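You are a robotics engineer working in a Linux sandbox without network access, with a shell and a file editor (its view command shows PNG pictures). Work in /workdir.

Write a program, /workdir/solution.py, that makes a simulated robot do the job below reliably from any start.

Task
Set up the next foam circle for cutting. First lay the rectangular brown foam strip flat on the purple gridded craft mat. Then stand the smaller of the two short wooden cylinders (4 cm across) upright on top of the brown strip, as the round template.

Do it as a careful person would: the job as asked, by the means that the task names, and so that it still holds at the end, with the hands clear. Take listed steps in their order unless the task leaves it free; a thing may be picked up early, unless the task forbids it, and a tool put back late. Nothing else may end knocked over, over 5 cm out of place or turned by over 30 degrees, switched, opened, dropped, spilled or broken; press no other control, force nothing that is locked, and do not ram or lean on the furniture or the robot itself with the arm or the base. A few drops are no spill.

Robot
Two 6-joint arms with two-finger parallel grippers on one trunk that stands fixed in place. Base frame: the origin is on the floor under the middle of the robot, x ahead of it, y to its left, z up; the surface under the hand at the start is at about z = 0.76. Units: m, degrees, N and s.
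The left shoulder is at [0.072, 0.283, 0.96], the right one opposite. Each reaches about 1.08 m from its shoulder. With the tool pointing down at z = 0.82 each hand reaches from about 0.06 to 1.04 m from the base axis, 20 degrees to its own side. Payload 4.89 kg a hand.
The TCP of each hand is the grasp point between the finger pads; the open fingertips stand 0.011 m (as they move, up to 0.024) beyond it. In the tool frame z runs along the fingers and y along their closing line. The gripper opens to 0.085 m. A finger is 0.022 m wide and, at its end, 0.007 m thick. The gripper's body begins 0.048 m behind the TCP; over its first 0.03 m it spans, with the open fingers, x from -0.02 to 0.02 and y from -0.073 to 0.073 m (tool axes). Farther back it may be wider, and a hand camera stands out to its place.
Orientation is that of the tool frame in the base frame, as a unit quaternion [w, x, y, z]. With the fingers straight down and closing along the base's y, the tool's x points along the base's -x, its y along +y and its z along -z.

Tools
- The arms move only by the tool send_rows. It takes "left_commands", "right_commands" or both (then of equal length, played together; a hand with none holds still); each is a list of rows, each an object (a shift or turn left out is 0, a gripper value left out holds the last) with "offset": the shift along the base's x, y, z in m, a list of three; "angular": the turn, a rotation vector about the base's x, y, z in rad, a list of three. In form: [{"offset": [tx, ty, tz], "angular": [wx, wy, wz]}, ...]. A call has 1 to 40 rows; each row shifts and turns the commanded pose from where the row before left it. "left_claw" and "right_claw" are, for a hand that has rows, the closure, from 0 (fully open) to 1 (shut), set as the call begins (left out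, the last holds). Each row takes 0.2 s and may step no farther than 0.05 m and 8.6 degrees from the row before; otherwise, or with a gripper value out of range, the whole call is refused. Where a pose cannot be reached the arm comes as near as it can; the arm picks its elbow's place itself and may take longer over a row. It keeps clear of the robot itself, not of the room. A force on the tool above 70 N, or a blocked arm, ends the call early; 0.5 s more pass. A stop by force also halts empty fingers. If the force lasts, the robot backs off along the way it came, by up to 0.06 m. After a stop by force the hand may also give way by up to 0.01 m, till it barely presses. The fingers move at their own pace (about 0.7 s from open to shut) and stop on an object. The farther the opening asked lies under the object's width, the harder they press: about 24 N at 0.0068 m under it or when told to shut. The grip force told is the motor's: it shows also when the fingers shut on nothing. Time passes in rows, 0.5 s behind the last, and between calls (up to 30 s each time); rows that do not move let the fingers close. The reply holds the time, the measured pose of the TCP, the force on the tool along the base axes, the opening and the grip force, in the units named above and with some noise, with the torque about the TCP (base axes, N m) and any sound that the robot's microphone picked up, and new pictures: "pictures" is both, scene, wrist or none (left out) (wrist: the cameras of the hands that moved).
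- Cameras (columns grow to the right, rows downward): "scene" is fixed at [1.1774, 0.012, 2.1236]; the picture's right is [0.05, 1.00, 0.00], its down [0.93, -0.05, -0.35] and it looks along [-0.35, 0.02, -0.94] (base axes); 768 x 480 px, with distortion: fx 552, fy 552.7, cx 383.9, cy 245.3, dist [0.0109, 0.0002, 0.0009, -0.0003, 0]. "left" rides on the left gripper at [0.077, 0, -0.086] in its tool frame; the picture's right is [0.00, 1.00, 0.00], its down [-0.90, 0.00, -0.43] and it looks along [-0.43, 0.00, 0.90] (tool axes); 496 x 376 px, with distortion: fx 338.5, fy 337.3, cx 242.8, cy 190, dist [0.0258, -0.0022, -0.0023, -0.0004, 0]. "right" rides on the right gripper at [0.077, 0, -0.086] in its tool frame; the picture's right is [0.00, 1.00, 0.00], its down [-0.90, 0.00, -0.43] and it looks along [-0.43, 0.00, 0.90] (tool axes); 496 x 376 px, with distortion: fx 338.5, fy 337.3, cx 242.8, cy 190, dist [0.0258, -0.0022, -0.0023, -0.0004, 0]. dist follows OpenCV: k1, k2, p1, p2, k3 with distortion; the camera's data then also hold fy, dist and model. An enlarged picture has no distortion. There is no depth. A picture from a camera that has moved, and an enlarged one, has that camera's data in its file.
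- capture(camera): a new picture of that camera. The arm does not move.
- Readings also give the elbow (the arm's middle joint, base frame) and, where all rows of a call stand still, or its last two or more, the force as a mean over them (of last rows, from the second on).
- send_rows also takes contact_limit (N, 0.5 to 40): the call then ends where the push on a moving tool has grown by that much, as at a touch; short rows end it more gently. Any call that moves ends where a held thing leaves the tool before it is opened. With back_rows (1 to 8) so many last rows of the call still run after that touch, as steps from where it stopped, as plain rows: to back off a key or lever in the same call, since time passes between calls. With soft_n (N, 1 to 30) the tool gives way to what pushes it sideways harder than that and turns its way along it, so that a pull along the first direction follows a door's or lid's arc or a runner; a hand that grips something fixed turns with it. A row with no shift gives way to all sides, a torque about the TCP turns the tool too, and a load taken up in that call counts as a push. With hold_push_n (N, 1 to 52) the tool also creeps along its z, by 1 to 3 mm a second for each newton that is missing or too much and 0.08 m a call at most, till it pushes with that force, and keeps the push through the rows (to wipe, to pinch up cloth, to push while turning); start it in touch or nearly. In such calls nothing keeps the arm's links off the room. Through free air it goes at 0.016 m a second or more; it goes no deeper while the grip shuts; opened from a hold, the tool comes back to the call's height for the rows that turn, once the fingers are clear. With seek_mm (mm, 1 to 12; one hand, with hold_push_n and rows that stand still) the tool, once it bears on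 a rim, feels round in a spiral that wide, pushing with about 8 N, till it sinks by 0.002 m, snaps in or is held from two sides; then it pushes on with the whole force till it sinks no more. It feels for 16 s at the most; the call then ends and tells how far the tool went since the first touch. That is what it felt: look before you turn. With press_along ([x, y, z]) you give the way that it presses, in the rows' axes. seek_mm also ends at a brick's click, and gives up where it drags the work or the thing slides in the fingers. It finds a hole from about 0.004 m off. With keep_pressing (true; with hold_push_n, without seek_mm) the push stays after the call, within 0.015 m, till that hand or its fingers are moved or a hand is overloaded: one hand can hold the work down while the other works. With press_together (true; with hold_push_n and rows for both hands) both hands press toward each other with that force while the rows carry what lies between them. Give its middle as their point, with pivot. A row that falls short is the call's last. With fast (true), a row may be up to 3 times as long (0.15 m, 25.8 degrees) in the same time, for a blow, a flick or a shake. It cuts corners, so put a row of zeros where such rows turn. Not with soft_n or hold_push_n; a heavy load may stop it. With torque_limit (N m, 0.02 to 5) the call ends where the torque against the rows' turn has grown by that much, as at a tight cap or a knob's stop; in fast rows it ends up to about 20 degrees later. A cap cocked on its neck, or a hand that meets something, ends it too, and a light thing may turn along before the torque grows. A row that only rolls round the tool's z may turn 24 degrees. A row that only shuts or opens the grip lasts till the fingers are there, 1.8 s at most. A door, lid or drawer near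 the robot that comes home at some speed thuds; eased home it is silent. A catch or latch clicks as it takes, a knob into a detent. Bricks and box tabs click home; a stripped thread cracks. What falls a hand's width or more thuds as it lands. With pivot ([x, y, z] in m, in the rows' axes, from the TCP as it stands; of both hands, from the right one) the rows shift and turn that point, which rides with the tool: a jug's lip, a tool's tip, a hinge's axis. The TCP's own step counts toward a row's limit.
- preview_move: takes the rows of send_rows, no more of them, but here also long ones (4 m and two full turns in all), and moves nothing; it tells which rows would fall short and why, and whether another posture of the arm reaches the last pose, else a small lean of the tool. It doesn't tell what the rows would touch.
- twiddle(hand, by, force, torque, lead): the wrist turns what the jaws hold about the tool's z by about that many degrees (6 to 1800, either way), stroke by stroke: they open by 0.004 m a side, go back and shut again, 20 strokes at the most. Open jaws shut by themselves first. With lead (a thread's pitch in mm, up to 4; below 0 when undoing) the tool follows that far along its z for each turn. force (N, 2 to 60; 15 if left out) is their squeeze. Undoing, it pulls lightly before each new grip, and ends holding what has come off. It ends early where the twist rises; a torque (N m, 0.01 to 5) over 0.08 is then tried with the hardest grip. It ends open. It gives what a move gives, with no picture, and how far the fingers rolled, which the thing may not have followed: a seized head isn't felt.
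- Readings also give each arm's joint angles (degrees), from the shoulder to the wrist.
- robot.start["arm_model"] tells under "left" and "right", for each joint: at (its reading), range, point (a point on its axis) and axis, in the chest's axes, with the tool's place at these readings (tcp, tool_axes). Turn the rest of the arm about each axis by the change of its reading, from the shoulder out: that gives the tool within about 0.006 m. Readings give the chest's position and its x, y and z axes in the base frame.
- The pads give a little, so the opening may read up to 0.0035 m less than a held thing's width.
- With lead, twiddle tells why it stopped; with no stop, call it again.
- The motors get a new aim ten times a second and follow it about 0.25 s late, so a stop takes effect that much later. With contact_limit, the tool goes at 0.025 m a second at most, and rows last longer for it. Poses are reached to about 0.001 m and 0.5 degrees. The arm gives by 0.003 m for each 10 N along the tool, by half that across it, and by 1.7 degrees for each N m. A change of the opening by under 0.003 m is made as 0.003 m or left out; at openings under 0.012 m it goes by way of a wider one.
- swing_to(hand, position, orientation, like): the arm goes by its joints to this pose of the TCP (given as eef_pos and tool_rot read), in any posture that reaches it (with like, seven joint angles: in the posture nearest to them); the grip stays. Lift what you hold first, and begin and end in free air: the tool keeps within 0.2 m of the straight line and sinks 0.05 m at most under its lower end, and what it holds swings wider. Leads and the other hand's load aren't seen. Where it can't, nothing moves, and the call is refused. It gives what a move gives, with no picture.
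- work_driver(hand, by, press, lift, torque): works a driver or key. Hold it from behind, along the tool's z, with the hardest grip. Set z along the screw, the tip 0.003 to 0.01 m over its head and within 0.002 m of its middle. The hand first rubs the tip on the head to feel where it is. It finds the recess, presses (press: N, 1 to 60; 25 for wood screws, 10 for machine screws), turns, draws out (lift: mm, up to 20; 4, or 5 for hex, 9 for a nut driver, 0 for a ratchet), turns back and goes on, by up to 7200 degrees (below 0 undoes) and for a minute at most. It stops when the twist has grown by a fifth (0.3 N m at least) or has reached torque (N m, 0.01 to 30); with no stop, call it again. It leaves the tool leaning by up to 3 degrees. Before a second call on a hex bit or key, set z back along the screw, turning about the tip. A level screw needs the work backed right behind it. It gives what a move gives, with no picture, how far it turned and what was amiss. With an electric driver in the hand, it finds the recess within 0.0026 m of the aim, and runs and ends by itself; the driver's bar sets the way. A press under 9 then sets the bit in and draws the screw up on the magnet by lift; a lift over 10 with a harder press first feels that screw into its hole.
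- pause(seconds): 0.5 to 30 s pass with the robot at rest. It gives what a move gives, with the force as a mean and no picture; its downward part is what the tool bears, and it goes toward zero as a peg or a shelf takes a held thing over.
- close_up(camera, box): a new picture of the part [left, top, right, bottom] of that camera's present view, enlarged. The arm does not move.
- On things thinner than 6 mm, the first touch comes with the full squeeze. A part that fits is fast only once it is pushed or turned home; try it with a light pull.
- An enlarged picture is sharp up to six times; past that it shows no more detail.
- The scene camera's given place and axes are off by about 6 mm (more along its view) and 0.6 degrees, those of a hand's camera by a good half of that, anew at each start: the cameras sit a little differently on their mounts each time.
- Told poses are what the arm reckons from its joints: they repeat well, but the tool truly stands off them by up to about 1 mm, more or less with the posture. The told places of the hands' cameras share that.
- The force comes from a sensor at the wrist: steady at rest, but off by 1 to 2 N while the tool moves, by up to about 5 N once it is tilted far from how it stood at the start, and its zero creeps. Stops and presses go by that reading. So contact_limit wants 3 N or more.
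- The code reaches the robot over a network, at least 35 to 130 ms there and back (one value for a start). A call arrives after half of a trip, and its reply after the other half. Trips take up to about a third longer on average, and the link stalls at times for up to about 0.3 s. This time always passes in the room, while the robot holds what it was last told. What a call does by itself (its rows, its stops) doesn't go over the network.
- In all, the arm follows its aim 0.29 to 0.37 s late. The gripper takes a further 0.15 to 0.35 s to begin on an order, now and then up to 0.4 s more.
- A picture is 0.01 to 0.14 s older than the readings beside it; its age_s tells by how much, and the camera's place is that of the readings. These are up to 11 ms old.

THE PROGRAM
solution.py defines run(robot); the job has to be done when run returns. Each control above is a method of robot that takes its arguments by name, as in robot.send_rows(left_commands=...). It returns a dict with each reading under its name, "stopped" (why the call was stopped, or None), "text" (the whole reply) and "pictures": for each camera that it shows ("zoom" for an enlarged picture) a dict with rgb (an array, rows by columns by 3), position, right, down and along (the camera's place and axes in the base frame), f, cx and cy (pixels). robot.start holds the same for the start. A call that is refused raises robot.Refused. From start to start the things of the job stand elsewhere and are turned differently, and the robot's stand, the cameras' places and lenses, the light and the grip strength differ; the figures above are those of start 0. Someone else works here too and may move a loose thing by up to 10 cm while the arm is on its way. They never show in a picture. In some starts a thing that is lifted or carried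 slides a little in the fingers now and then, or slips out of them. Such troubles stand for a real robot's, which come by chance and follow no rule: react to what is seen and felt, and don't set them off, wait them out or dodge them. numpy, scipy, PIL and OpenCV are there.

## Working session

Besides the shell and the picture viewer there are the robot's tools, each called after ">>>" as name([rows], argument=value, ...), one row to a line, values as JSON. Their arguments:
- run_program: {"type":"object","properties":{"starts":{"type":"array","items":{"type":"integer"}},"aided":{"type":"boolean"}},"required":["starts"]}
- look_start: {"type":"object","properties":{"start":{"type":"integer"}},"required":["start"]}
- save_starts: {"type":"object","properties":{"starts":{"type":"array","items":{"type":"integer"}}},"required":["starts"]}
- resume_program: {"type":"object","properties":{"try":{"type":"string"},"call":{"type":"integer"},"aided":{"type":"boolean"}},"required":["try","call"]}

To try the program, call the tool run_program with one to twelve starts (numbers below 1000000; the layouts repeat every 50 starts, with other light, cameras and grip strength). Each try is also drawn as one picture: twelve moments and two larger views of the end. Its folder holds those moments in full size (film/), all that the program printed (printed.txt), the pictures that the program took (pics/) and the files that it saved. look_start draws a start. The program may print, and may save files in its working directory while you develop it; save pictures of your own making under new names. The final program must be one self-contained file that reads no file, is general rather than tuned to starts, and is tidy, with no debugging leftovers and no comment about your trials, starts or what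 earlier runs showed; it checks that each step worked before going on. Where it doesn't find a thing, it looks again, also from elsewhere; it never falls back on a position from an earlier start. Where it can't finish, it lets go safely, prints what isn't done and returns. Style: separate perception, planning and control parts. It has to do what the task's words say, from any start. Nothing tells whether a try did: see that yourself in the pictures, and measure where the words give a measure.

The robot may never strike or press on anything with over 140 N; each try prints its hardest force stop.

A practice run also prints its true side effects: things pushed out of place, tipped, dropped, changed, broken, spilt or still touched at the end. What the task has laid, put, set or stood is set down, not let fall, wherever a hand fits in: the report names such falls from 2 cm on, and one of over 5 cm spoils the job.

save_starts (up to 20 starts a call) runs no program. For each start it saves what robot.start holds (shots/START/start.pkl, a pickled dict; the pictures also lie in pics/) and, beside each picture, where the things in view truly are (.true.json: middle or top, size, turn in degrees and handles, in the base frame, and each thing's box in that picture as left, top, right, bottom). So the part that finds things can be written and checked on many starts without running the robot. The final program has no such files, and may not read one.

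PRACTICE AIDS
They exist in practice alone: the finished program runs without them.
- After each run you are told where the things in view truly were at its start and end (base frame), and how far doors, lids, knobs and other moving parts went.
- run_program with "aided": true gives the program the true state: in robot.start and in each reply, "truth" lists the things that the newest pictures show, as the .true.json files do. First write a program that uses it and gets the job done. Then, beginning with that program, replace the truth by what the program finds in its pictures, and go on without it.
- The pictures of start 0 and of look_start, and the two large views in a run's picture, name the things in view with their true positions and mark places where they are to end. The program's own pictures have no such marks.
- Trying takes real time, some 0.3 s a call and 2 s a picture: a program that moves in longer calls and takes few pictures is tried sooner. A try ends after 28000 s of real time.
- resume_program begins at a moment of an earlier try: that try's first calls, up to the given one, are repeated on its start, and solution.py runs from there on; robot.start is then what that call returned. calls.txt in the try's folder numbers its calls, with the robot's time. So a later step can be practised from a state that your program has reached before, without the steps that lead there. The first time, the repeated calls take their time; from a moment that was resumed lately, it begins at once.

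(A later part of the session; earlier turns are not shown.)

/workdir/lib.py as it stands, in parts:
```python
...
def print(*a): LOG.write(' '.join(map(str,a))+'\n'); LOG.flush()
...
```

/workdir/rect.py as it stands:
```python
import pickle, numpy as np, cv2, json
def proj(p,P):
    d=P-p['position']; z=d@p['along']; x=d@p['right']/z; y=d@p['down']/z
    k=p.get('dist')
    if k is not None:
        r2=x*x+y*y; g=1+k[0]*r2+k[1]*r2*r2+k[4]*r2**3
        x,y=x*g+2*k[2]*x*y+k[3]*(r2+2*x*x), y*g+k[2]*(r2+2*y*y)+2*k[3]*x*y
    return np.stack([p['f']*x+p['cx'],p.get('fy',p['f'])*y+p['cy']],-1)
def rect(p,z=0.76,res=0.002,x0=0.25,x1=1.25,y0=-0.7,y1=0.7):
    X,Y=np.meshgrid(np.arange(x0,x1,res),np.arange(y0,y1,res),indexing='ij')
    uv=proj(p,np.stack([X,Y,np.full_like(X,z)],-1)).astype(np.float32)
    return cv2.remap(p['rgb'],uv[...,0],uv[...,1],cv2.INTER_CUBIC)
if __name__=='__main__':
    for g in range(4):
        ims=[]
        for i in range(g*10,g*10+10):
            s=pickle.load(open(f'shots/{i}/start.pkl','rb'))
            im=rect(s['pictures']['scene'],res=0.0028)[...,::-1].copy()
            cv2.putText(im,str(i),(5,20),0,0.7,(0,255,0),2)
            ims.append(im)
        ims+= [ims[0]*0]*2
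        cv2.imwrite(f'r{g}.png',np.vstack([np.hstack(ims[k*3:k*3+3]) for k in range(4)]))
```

View /workdir/m1.png

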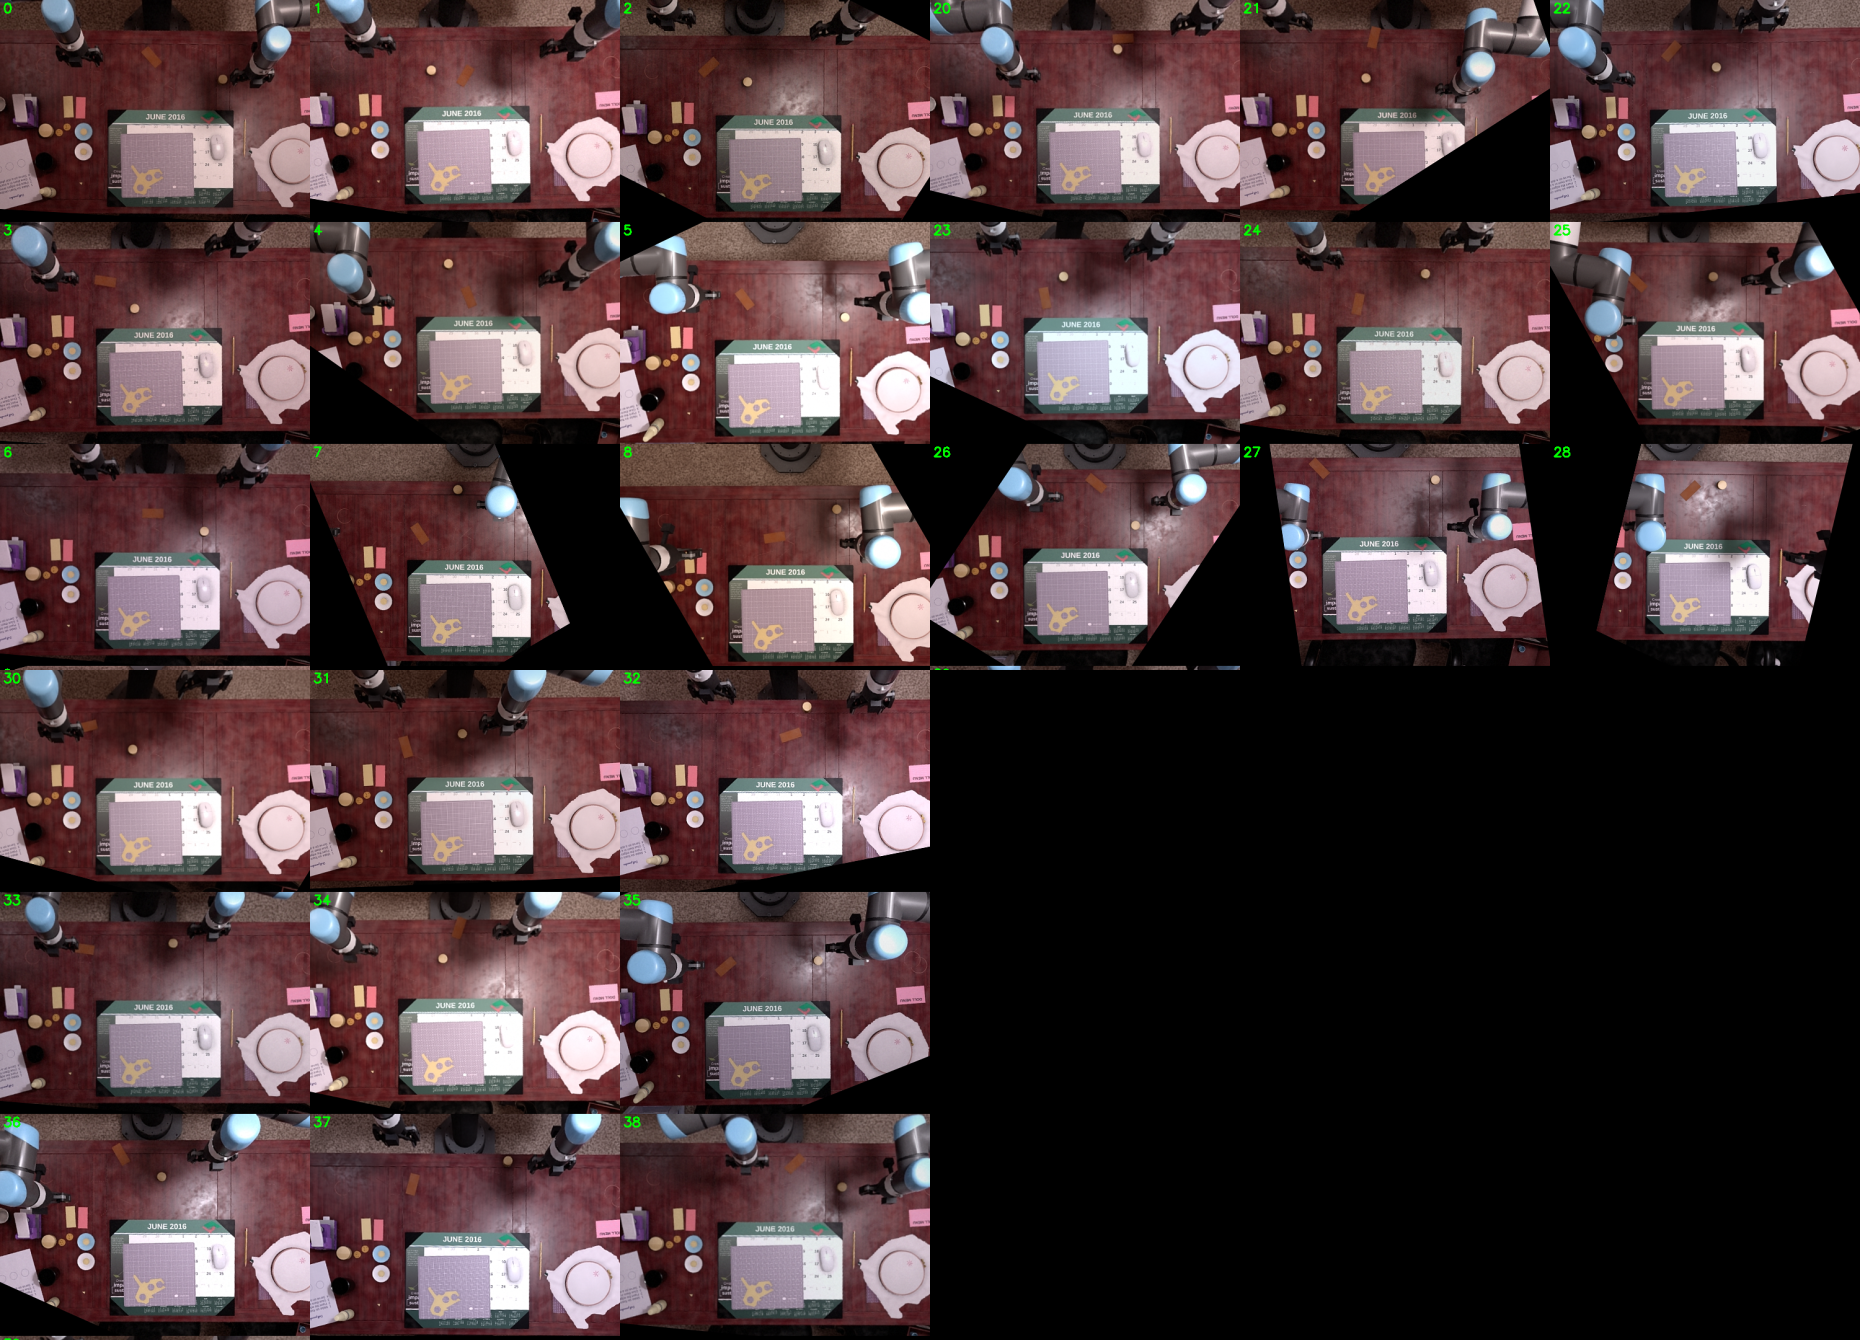

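```bash
cd /workdir; python3 - <<'E'
import json,glob,pickle,numpy as np
seen={}
for i in range(40):
    m=np.array(json.load(open(f'shots/{i}/pics/000_scene.true.json'))['things'][1]['centre'])-[0.984,0.008,0.765]
    for f in glob.glob(f'shots/{i}/pics/*.true.json'):
        for t in json.load(open(f))['things']:
            if 'size' in t: seen.setdefault(t['name'],(tuple((np.array(t['centre'])-m).round(2)),t['size'],t['foot_top_z']))
for k,v in seen.items(): print(k,[float(x) for x in v[0]],v[1],v[2])
J=np.array([[pickle.load(open(f'shots/{i}/start.pkl','rb'))[h+'_joint angles'] for h in('left','right')] for i in range(40)])
print(J.min(0),J.max(0))
E
python3 - <<'E'
import pickle,cv2,numpy as np
from rect import rect
ims=[]
for i in (5,10,34,13):
    s=pickle.load(open(f'shots/{i}/start.pkl','rb'))
    ims.append(rect(s['pictures']['scene'],res=0.0016,x0=0.6,x1=1.25,y0=-0.75,y1=0.45)[...,::-1])
cv2.imwrite('m1.png',np.vstack([np.hstack(ims[:2]),np.hstack(ims[2:])]))
E
```

```text
foam strip [0.5, -0.02, 0.76] [0.042, 0.095, 0.002] [0.76, 0.762]
gridded craft mat [0.98, 0.01, 0.76] [0.322, 0.283, 0.002] [0.764, 0.766]
small wooden cake tier [0.6, 0.3, 0.77] [0.04, 0.04, 0.02] [0.76, 0.78]
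green foam scrap [0.76, 0.25, 0.76] [0.081, 0.031, 0.002] [0.764, 0.766]
pink foam scrap [0.78, 0.23, 0.76] [0.058, 0.031, 0.002] [0.764, 0.766]
pencil [0.86, 0.4, 0.76] [0.177, 0.008, 0.007] [0.76, 0.767]
computer mouse [0.9, 0.27, 0.78] [0.058, 0.111, 0.024] [0.764, 0.788]
floss bobbin [0.92, 0.42, 0.76] [0.016, 0.014, 0.006] [0.76, 0.766]
foam disc [0.84, -0.32, 0.76] [0.03, 0.03, 0.002] [0.764, 0.766]
doll plate [0.84, -0.32, 0.76] [0.078, 0.076, 0.01] [0.76, 0.77]
foam cookie [0.82, -0.4, 0.76] [0.032, 0.032, 0.002] [0.76, 0.762]
large wooden cake tier [0.84, -0.49, 0.77] [0.06, 0.06, 0.02] [0.76, 0.78]
circle punch [0.76, -0.57, 0.8] [0.084, 0.13, 0.081] [0.76, 0.841]
index card [0.72, 0.71, 0.76] [0.127, 0.076, 0.002] [0.76, 0.762]
desk pad calendar [0.96, 0.06, 0.76] [0.56, 0.431, 0.004] [0.76, 0.764]
embroidery hoop [0.96, 0.61, 0.77] [0.211, 0.2, 0.015] [0.761, 0.776]
[[-14.6  -1.9   0.   79.3 100.7  89.9 -14.6]
 [-15.1  -7.9   0.   80.5  99.2  89.9 -15.1]] [[ 22.6  28.1   0.  114.8 117.   90.1  22.6]
 [ 20.1  25.1   0.  119.2 117.7  90.2  20. ]]
```

View /workdir/m1.png

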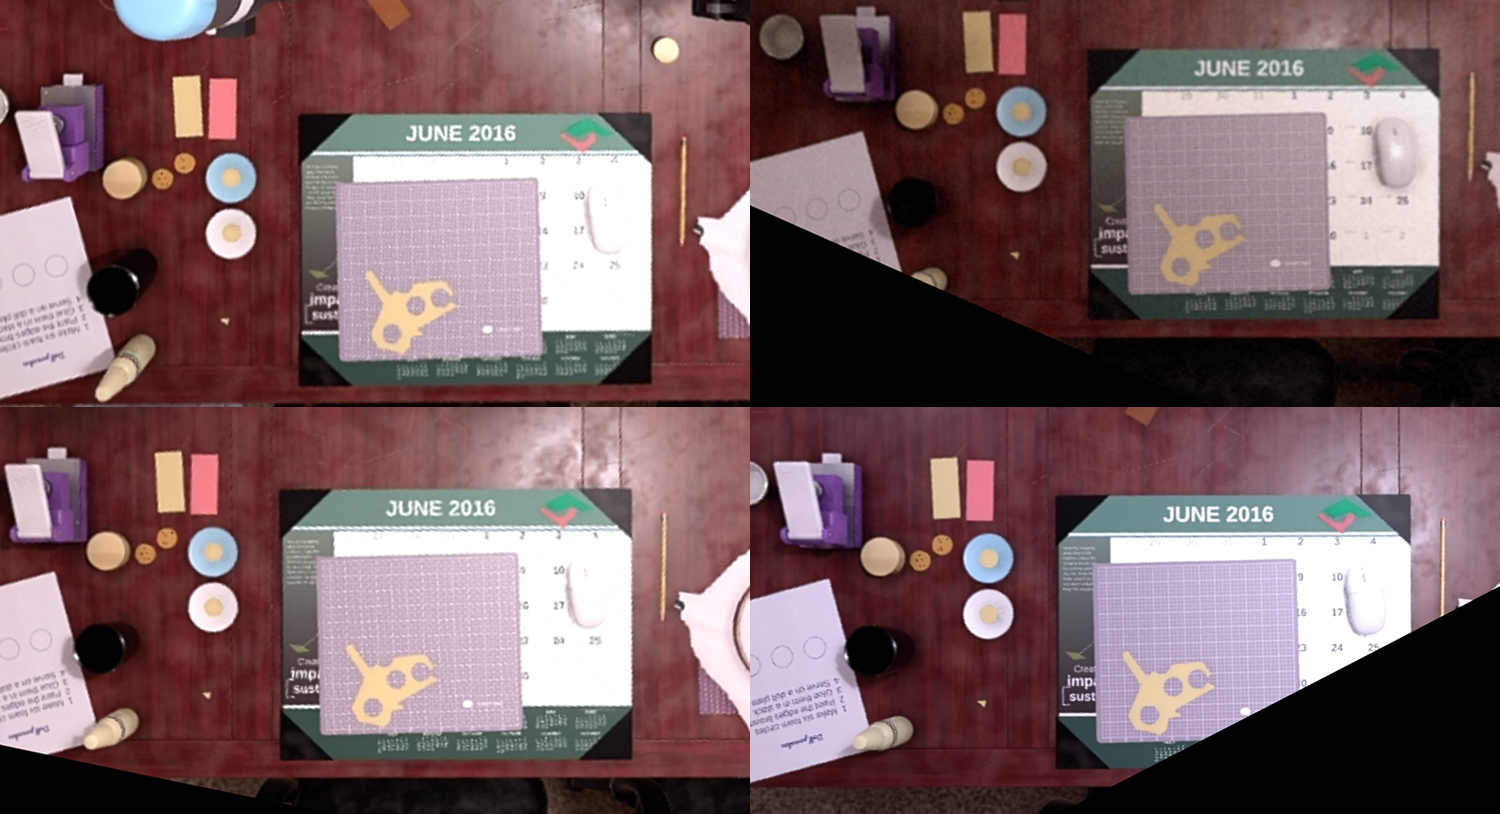

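```bash
mkdir -p /workdir/src; cd /workdir/src; cat > a_head.py <<'E'
"""Lay the brown foam strip on the craft mat, then stand the small wooden cylinder on it.

Perception turns pictures into places, planning chooses arms, grips and the spot on the mat,
and control moves the arms and checks each step. Units are metres, degrees and newtons.
"""
from dataclasses import dataclass, replace
from itertools import combinations, product

import cv2
import numpy as np
from scipy.spatial.transform import Rotation

TABLE_Z = 0.76
STRIP_LENGTH, STRIP_WIDTH, STRIP_THICKNESS = 0.095, 0.042, 0.002
CYLINDER_WIDTH, CYLINDER_HEIGHT = 0.04, 0.02
MAT_SIDES = (0.28, 0.32)
MAT_RISE = 0.006  # of the mat's face over the table


def direction(angle):
    """The unit vector in the table's plane at this angle from the base's x."""
    return np.array([np.cos(np.radians(angle)), np.sin(np.radians(angle))])


def distance(a, b):
    """The distance of two points as seen from above."""
    return float(np.hypot(a[0] - b[0], a[1] - b[1]))


E
cat > b_perception.py <<'E'
# ---------------------------------------------------------------------------------------------
# Perception
# ---------------------------------------------------------------------------------------------

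WORK_AREA = np.array([[0.2, -0.75], [1.3, 0.75]])


@dataclass
class Strip:
    centre: np.ndarray
    angle: float  # of its long side

    def offset_of(self, point):
        """Where a point lies from the strip's middle: along it and across it."""
        shift = point[:2] - self.centre
        return shift @ direction(self.angle), shift @ direction(self.angle + 90)

    def rim(self, margin=0.0):
        """Points all round the strip, this far outside its edges."""
        points, normals = rectangle_outline()
        along, across = (points + margin * normals).T
        return (self.centre + np.outer(along, direction(self.angle))
                + np.outer(across, direction(self.angle + 90)))


@dataclass
class Mat:
    outline: np.ndarray  # convex polygon
    spots: np.ndarray  # points on its bare face
    room: np.ndarray  # from each spot to the nearest edge, or thing on the mat

    def depth_of(self, point):
        """How far a point lies inside the mat; below zero outside it."""
        return cv2.pointPolygonTest(self.outline, (float(point[0]), float(point[1])), True)

    def bare_at(self, point):
        return np.linalg.norm(self.spots - point, axis=1).min() < 0.005


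def project(picture, points):
    """The pixels (column, row) at which a picture shows these base points."""
    rays = points - np.asarray(picture["position"])
    depth = np.maximum(rays @ picture["along"], 1e-3)
    x = np.clip(rays @ picture["right"] / depth, -2, 2)
    y = np.clip(rays @ picture["down"] / depth, -2, 2)
    k1, k2, p1, p2, k3 = picture.get("dist", np.zeros(5))
    r2 = x * x + y * y
    gain = 1 + r2 * (k1 + r2 * (k2 + r2 * k3))
    u = x * gain + 2 * p1 * x * y + p2 * (r2 + 2 * x * x)
    v = y * gain + 2 * p2 * x * y + p1 * (r2 + 2 * y * y)
    return picture["f"] * u + picture["cx"], picture.get("fy", picture["f"]) * v + picture["cy"]


def footprint(picture, z):
    """The corners (low, high) of the box on the plane z that holds all the picture shows."""
    rows, columns = picture["rgb"].shape[:2]
    eye = np.asarray(picture["position"])
    corners = []
    for column, row in product((0, columns), (0, rows)):
        ray = (picture["along"] + picture["right"] * (column - picture["cx"]) / picture["f"]
               + picture["down"] * (row - picture["cy"]) / picture["f"])
        corners.append(eye[:2] + ray[:2] * (eye[2] - z) / max(-ray[2], 0.2))
    return np.min(corners, axis=0), np.max(corners, axis=0)


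class TopView:
    """A picture redrawn as a map of the level plane z; rows follow x and columns follow y.

    Colours are kept as logarithms of ratios, which change little with the light's strength.
    """

    def __init__(self, picture, z, near=None, within=0.2):
        low, high = footprint(picture, z)
        area = WORK_AREA if near is None else np.array([near[:2] - within, near[:2] + within])
        self.low = np.maximum(low, area[0])
        high = np.maximum(np.minimum(high, area[1]), self.low + 0.02)
        self.step = 0.8 * (picture["position"][2] - z) / picture["f"]
        x, y = np.meshgrid(np.arange(self.low[0], high[0], self.step),
                           np.arange(self.low[1], high[1], self.step), indexing="ij")
        u, v = project(picture, np.stack([x, y, np.full_like(x, z)], axis=-1))
        rows, columns = picture["rgb"].shape[:2]
        self.seen = (u >= 0) & (u <= columns - 1) & (v >= 0) & (v <= rows - 1)
        rgb = cv2.remap(picture["rgb"].astype(np.float32), u.astype(np.float32),
                        v.astype(np.float32), cv2.INTER_LINEAR, borderMode=cv2.BORDER_REPLICATE)
        logs = np.log(cv2.GaussianBlur(rgb, (0, 0), max(1.0, 0.0006 / self.step)) + 4)
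        self.red = logs[..., 0] - logs[..., 1]
        self.yellow = logs[..., 1] - logs[..., 2]
        self.light = logs[..., 1]
        self.colour = np.dstack([0.5 * self.light, self.red, self.yellow])

    def sample(self, points):
        """The colours at base points, given as an array of shape (m, n, 2)."""
        cells = ((points - self.low) / self.step).astype(np.float32)
        return cv2.remap(self.colour, cells[..., 1], cells[..., 0], cv2.INTER_LINEAR,
                         borderMode=cv2.BORDER_REPLICATE)

    def blobs(self, mask, thinnest, areas):
        """Yields the outline and the cells of each patch of the mask with an area in range."""
        size = 2 * max(1, int(thinnest / self.step / 2)) + 1
        kernel = cv2.getStructuringElement(cv2.MORPH_ELLIPSE, (size, size))
        mask = cv2.morphologyEx((mask & self.seen).astype(np.uint8), cv2.MORPH_OPEN, kernel)
        count, labels, stats, _ = cv2.connectedComponentsWithStats(mask)
        for label in range(1, count):
            if areas[0] < stats[label, cv2.CC_STAT_AREA] * self.step ** 2 < areas[1]:
                cells = labels == label
                contours, _ = cv2.findContours(cells.astype(np.uint8), cv2.RETR_EXTERNAL,
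                                               cv2.CHAIN_APPROX_SIMPLE)
                outline = self.low + contours[0][:, 0, ::-1] * self.step
                yield outline.astype(np.float32), cells


def bounding_box(outline):
    """The centre, length, width and angle of the smallest rectangle round some points."""
    centre, (a, b), angle = cv2.minAreaRect(outline * 1000)
    return np.array(centre) / 1000, max(a, b) / 1000, min(a, b) / 1000, angle + 90 * (b > a)


def rectangle_outline():
    """Points on the strip's edges and their outward normals, in the strip's own axes."""
    points, normals = [], []
    for side in (-1, 1):
        for along in np.linspace(-0.47, 0.47, 24) * STRIP_LENGTH:
            points.append((along, side * STRIP_WIDTH / 2))
            normals.append((0, side))
        for across in np.linspace(-0.43, 0.43, 10) * STRIP_WIDTH:
            points.append((side * STRIP_LENGTH / 2, across))
            normals.append((side, 0))
    return np.array(points), np.array(normals)


def circle_outline():
    """Points on the rim of the cylinder's top and their outward normals."""
    normals = direction(np.arange(0, 360, 6)).T
    return normals * CYLINDER_WIDTH / 2, normals


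def fit_outline(view, outline, centre, angle, scale, turn_span):
    """Shifts, turns and scales an outline on to the view's colour edges.

    Returns its centre, angle and scale, and the contrast found at each of its points.
    """
    points, normals = (part @ np.array([1, 1j]) for part in outline)
    spans = np.array([0.005, 0.005, turn_span, 0.004 / np.abs(points).max()])
    grid = np.array(list(product(*(np.linspace(-s, s, 7 if s else 1) for s in spans))))
    best = np.array([centre[0], centre[1], angle, scale])
    for shrink in (1, 0.4, 0.15, 0.05):
        x, y, angles, scales = (best + shrink * grid).T[..., None]
        turn = np.exp(1j * np.radians(angles))
        edge = x + 1j * y + turn * scales * points
        reach = turn * normals * max(view.step, 0.0005, 0.0012 * shrink)
        inner, outer = (view.sample(np.dstack([p.real, p.imag]))
                        for p in (edge - reach, edge + reach))
        contrast = np.linalg.norm(inner - outer, axis=-1)
        winner = np.sqrt(contrast).mean(axis=1).argmax()
        best = best + shrink * grid[winner]
    return best[:2], best[2], best[3], contrast[winner]


def find_strip(picture, surface, near=None, covered=False):
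    """The brown strip, or None. With covered, something may hide its middle."""
    view = TopView(picture, surface + STRIP_THICKNESS, near)
    full = STRIP_LENGTH * STRIP_WIDTH
    found = []
    for yellow, red in ((0.12, 0.38), (0.18, 0.44), (0.25, 0.48), (0.33, 0.55), (0.42, 0.6)):
        mask = (view.yellow > yellow) & (view.red > red)
        pieces = [(outline, cells.sum() * view.step ** 2)
                  for outline, cells in view.blobs(mask, 0.005, (0.05 * full, 1.4 * full))
                  if np.median(view.red[cells]) > 0.46 and np.median(view.yellow[cells]) > 0.22]
        groups = [(piece,) for piece in pieces] + list(combinations(pieces, 2 if covered else 1))
        for group in groups:
            centre, length, width, angle = bounding_box(np.vstack([o for o, _ in group]))
            misfit = max(abs(length / STRIP_LENGTH - 1), 0.6 * abs(width / STRIP_WIDTH - 1))
            fill = sum(area for _, area in group) / max(length * width, 1e-6)
            if misfit < 0.12 and fill > (0.25 if covered else 0.75):
                found.append((misfit - 0.2 * fill, centre, angle, length / STRIP_LENGTH))
    if not found:
        return None
    _, centre, angle, scale = min(found, key=lambda candidate: candidate[0])
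    centre, angle, _, _ = fit_outline(view, rectangle_outline(), centre, angle, scale, 4)
    return Strip(centre, angle)


def find_cylinder(picture, surface, near=None, within=0.2, ignore=()):
    """The centre of the upright small cylinder, known by its pale round top, or None."""
    view = TopView(picture, surface + CYLINDER_HEIGHT, near, within)
    pale = view.red < 0.45
    masks = [pale & (view.yellow > yellow) for yellow in (0.04, 0.1, 0.17, 0.25)]
    masks += [view.light > np.log(level) for level in (50, 75, 110, 160, 215)]
    full = np.pi * CYLINDER_WIDTH ** 2 / 4
    tried, found = [], []
    for mask in masks:
        for outline, cells in view.blobs(mask, 0.01, (0.65 * full, 1.8 * full)):
            centre, length, width, _ = bounding_box(outline)
            if (length > 1.55 * CYLINDER_WIDTH or width < 0.75 * CYLINDER_WIDTH
                    or any(distance(centre, other) < 0.002 for other in tried)
                    or any(distance(centre, other) < 0.035 for other in ignore)):
                continue
            tried.append(centre)
            centre, _, scale, contrast = fit_outline(view, circle_outline(), centre, 0, 1, 0)
            face = view.sample(centre + np.multiply.outer([0.3, 0.5, 0.7], circle_outline()[0]))
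            light, red, yellow = np.median(face, axis=(0, 1))
            wooden = red < 0.45 and (0.08 < yellow < 0.5 or light > 0.5 * np.log(235))
            sharpness = np.percentile(contrast, 25)
            if wooden and abs(scale - 1) < 0.12 and sharpness > 0.04:
                found.append((abs(scale - 1) - 0.05 * np.log(sharpness), centre))
    return min(found, key=lambda candidate: candidate[0])[1] if found else None


def find_mat(picture):
    """The purple mat, known as a large even purple rectangle, or None."""
    view = TopView(picture, TABLE_Z + MAT_RISE)
    purple, light = (cv2.GaussianBlur(channel, (0, 0), 0.003 / view.step)
                     for channel in (view.red - view.yellow, view.light))
    found = []
    for least in np.arange(0.04, 0.36, 0.03):
        mask = (purple > least) & (purple < least + 0.25) & (light > np.log(60))
        for outline, cells in view.blobs(mask, 0.015, (0.045, 0.12)):
            _, length, width, _ = bounding_box(outline)
            misfit = max(abs(width / MAT_SIDES[0] - 1), abs(length / MAT_SIDES[1] - 1))
            fill = cells.sum() * view.step ** 2 / (length * width)
            if misfit < 0.15 and fill > 0.6:
                found.append((misfit - 0.5 * fill, outline, cells))
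    if not found:
        return None
    _, outline, cells = min(found, key=lambda candidate: candidate[0])
    room = cv2.distanceTransform(np.pad(cells, 1).astype(np.uint8), cv2.DIST_L2, 5)[1:-1, 1:-1]
    spots = view.low + np.argwhere(cells) * view.step
    return Mat(cv2.convexHull(outline), spots, room[cells] * view.step)


E
cd ..; cat src/a_head.py src/b_perception.py > per.py; cat > test_scene.py <<'E'
import json,pickle,numpy as np,time,sys
from per import *
np.set_printoptions(precision=1,suppress=True,linewidth=200)
for i in range(40):
    s=pickle.load(open(f'shots/{i}/start.pkl','rb')); p=s['pictures']['scene']
    t=json.load(open(f'shots/{i}/pics/000_scene.true.json'))['things']
    t0=time.time()
    st=find_strip(p,0.76); cy=find_cylinder(p,0.76); m=find_mat(p)
    e=lambda c,k: None if c is None else (c-t[k]['centre'][:2])*1000
    mb=None if m is None else bounding_box(m.outline[:,0])
    print(i,'strip',e(st and st.centre,0),None if st is None else round((st.angle-t[0]['yaw'])%180-90,1),'cyl',e(cy,2),'mat',e(mb and mb[0],1),mb and np.array(mb[1:3])*1000,m and round(m.room.max()*1000),'%.1fs'%(time.time()-t0))
E
python3 test_scene.py
```

```text
0 strip [6.5 3.1] 0.2 cyl [9.7 6.4] mat [ 12.1 -15.7] [353.3 281.2] 89 0.5s
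1 strip [ -8.1 -12.3] 0.9 cyl [ -6.9 -13.8] mat [ -2.9 -19.2] [337.  277.8] 78 0.5s
2 strip [-19.9  -3.8] 0.3 cyl [-18.8  -3.1] mat [-16.6 -10.2] [330.3 275.6] 74 0.4s
3 strip [-9.  -4.6] 0.1 cyl [-8.1 -2.6] mat [-5.3 -8.2] [334.4 280. ] 82 0.3s
4 strip [-10.4  -8.7] 0.1 cyl [-9.6 -8.9] mat [-10.9 -16.8] [330.8 274.9] 77 0.4s
5 strip [-7.1 -7.5] -0.2 cyl [-8.1 -6.1] mat [-32.1 598.7] [322.8 313.1] 70 0.3s
6 strip [ 1.5 -6.4] 1.0 cyl [ 2.3 -6.4] mat [  4.  -15.1] [329.5 276.7] 77 0.5s
7 strip [-14.2   3.3] -0.1 cyl [-11.9   4.1] mat [-15.6  -4.2] [322.2 272.7] 77 0.8s
8 strip [7.8 2.4] 0.4 cyl [ 620.6 -435. ] mat [ 9.3 -0.7] [326.6 276. ] 88 0.7s
9 strip [ 3.8 -9.4] -0.3 cyl [  4.8 -16. ] mat [  2.2 -20.5] [323.9 272.2] 85 0.5s
10 strip [-9.5  3.3] -0.3 cyl None mat [-8.4 -4.1] [329.8 274.9] 77 0.4s
11 strip [-1.8  2. ] 0.4 cyl [-0.7  1.8] mat [ 1.  -4.8] [326.6 275.2] 87 0.5s
12 strip [1.1 8. ] -0.4 cyl [0.9 8.8] mat [3.5 5.3] [325.6 275.7] 87 0.7s
13 strip [3. 4.] 0.4 cyl [2.6 4.5] mat None None None 0.6s
14 strip [ 2.  -0.3] -1.4 cyl [ 258.8 -373. ] mat [  8.8 -12.5] [334.2 273.7] 75 0.3s
15 strip [-6.5  5.4] -1.1 cyl [-4.9  6.1] mat [-4.3 -7. ] [327.3 273.6] 78 1.1s
16 strip [11.5 -8.5] -0.1 cyl [ 12.7 -10.1] mat [ 11.  -13.3] [322.7 271.2] 75 0.6s
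17 strip [-3.6 -0.2] 0.3 cyl [-4.4 -1.3] mat [-4.9 -7. ] [324.  275.7] 86 1.0s
18 strip [ 10.2 -12.5] 0.4 cyl [  9.4 -11.3] mat [ 13.1 -17.1] [329.1 278.1] 88 0.8s
19 strip [-9.1  2.4] -0.3 cyl [-4.6  2.2] mat [ -3.5 -11.6] [332.  276.4] 78 0.4s
20 strip [  4.8 -11.1] 4.4 cyl [  4.2 -11.1] mat [ -2.  -15.9] [323.8 270.7] 77 0.4s
21 strip [-0.7 16.1] -0.8 cyl None mat [-641.1  545.3] [340.2 283.8] 71 0.7s
22 strip [ 5.3 12.9] 0.1 cyl [ 3. 15.] mat [ 9.1 11.1] [335.9 277.3] 85 0.3s
23 strip [ -5.2 -13.7] -0.2 cyl [ -3.7 -14. ] mat [-415.8 -572.5] [317.8 276.8] 55 0.7s
24 strip [-15.    1.1] -1.0 cyl [-13.3   3.6] mat [-8.9 -8. ] [329.5 274.3] 77 0.7s
25 strip [10.5 13.3] -0.5 cyl [10.9 13.2] mat [16.5  6.8] [330.2 277.2] 79 0.9s
26 strip [-17.4 -15.8] 0.5 cyl [-16.8 -15.6] mat [-17.2 -23.9] [334.6 274.5] 87 1.0s
27 strip [-19.3 -20.1] 0.9 cyl [-20.8 -16.6] mat [-17.3 -23.4] [331.8 275.7] 79 0.5s
28 strip [-6.3 -0.4] -0.9 cyl [-4.3 -1.4] mat [-10.7 -11.7] [324.7 272.1] 85 0.8s
29 strip [-4.7  4.2] -1.2 cyl [-1.3  3.9] mat [-1.2 -7.3] [331.6 271.1] 76 0.3s
30 strip None None cyl [-0.2 -4.3] mat [-22.6 609.1] [332.2 318.9] 129 0.3s
31 strip [-3.4  1.8] -0.5 cyl [-4.2  3.2] mat [-1.  -3.5] [330.3 276.7] 74 0.4s
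32 strip [1.  7.6] 0.8 cyl [2.1 7.7] mat [ 0.  -3.8] [327.8 270.2] 75 0.4s
33 strip [ 1.4 -0.3] 0.0 cyl [ 2.5 -2.1] mat [  3.5 -10.3] [328.5 273.5] 58 0.4s
34 strip [-6.6 11.6] 0.0 cyl [-6.4 11.3] mat [-5.5  5. ] [323.3 272.1] 78 0.3s
35 strip [ 6.5 -5.2] 0.3 cyl [175.7 534.6] mat [ 8.8 -6.4] [328.6 276.2] 77 0.5s
36 strip [-13.2   7.9] 0.8 cyl [-12.6   9. ] mat [-36.9 621.6] [331.1 312.4] 90 0.4s
37 strip [-4.4 -5.1] 0.6 cyl [-1.1 -4.8] mat [ -0.9 -18.3] [333.8 273.1] 86 0.3s
38 strip [-1.1  5.7] 0.9 cyl [ 232.4 -725.4] mat [ 2.1 -3.1] [328.6 275.1] 77 0.3s
39 strip [-0.8  6.3] -0.7 cyl [-0.   4.1] mat [ 1.6 -5.3] [329.3 272.6] 64 0.4s
```

```bash
cd /workdir; cat > dbg.py <<'E'
import json,pickle,numpy as np,cv2
from per import *
from rect import rect
ims=[]
for i in (5,13,21,23,33,39):
    s=pickle.load(open(f'shots/{i}/start.pkl','rb')); p=s['pictures']['scene']
    v=TopView(p,0.766,np.array([0.95,0.2]),0.5)
    pur=cv2.GaussianBlur(v.red-v.yellow,(0,0),0.003/v.step)
    im=cv2.applyColorMap(np.clip((pur+0.1)/0.7*255,0,255).astype(np.uint8),cv2.COLORMAP_JET)
    im=cv2.resize(im,None,fx=v.step/0.0022,fy=v.step/0.0022)[90:370]
    c=np.zeros((280,460,3),np.uint8); c[:im.shape[0],:im.shape[1]]=im[:280,:460]; ims.append(c)
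top=np.vstack([np.hstack(ims[:3]),np.hstack(ims[3:])])
ims=[]
for i in (8,10,14,21,35,38):
    s=pickle.load(open(f'shots/{i}/start.pkl','rb')); p=s['pictures']['scene']
    c=np.array(json.load(open(f'shots/{i}/pics/000_scene.true.json'))['things'][2]['centre'])
    ims.append(rect(p,z=0.78,res=0.0005,x0=c[0]-.0575,x1=c[0]+.06,y0=c[1]-.0575,y1=c[1]+.06)[:230,:230,::-1])
    v=TopView(p,0.78,c,0.1)
    for y in (0.04,0.1,0.17):
        for o,cells in v.blobs((v.red<0.45)&(v.yellow>y),0.01,(0.0003,0.003)):
            b=bounding_box(o); r=fit_outline(v,circle_outline(),b[0],0,1,0)
            print(i,y,np.round(b[1:3],4),round(r[2],3),np.percentile(r[3],[25,50]).round(3),np.median(v.colour[cells],axis=0).round(2))
cv2.imwrite('m1.png',np.vstack([top,np.hstack(ims)]))
E
python3 dbg.py
```

```text
8 0.04 [0.0345 0.0109] 0.867 [0.01  0.014] [2.04 0.44 0.08]
8 0.1 [0.0471 0.0447] 1.033 [0.216 0.314] [2.35 0.29 0.33]
8 0.17 [0.0454 0.0418] 1.037 [0.215 0.313] [2.36 0.29 0.33]
10 0.04 [0.0377 0.0377] 1.157 [0.479 0.56 ] [2.2  0.34 0.37]
10 0.1 [0.0377 0.0377] 1.157 [0.479 0.56 ] [2.2  0.34 0.37]
10 0.17 [0.0417 0.0384] 0.97 [0.044 0.067] [1.98 0.38 0.21]
10 0.17 [0.0377 0.0377] 1.157 [0.479 0.56 ] [2.2  0.34 0.37]
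14 0.04 [0.0421 0.0398] 1.117 [0.443 0.499] [2.4  0.24 0.21]
14 0.1 [0.0421 0.0398] 1.117 [0.443 0.499] [2.4  0.24 0.21]
14 0.17 [0.0398 0.0398] 1.117 [0.443 0.5  ] [2.41 0.24 0.21]
21 0.04 [0.04 0.04] 1.107 [0.566 0.625] [2.51 0.24 0.24]
21 0.1 [0.04 0.04] 1.107 [0.566 0.625] [2.51 0.24 0.24]
21 0.17 [0.04 0.04] 1.107 [0.566 0.625] [2.51 0.24 0.24]
35 0.04 [0.0427 0.0388] 0.973 [0.115 0.151] [2.58 0.15 0.13]
35 0.1 [0.0369 0.033 ] 0.977 [0.115 0.153] [2.59 0.15 0.13]
38 0.04 [0.0438 0.0415] 1.087 [0.249 0.383] [2.27 0.24 0.22]
38 0.1 [0.0438 0.0392] 1.087 [0.249 0.383] [2.28 0.24 0.23]
38 0.17 [0.0415 0.0346] 1.093 [0.246 0.382] [2.29 0.24 0.23]
```

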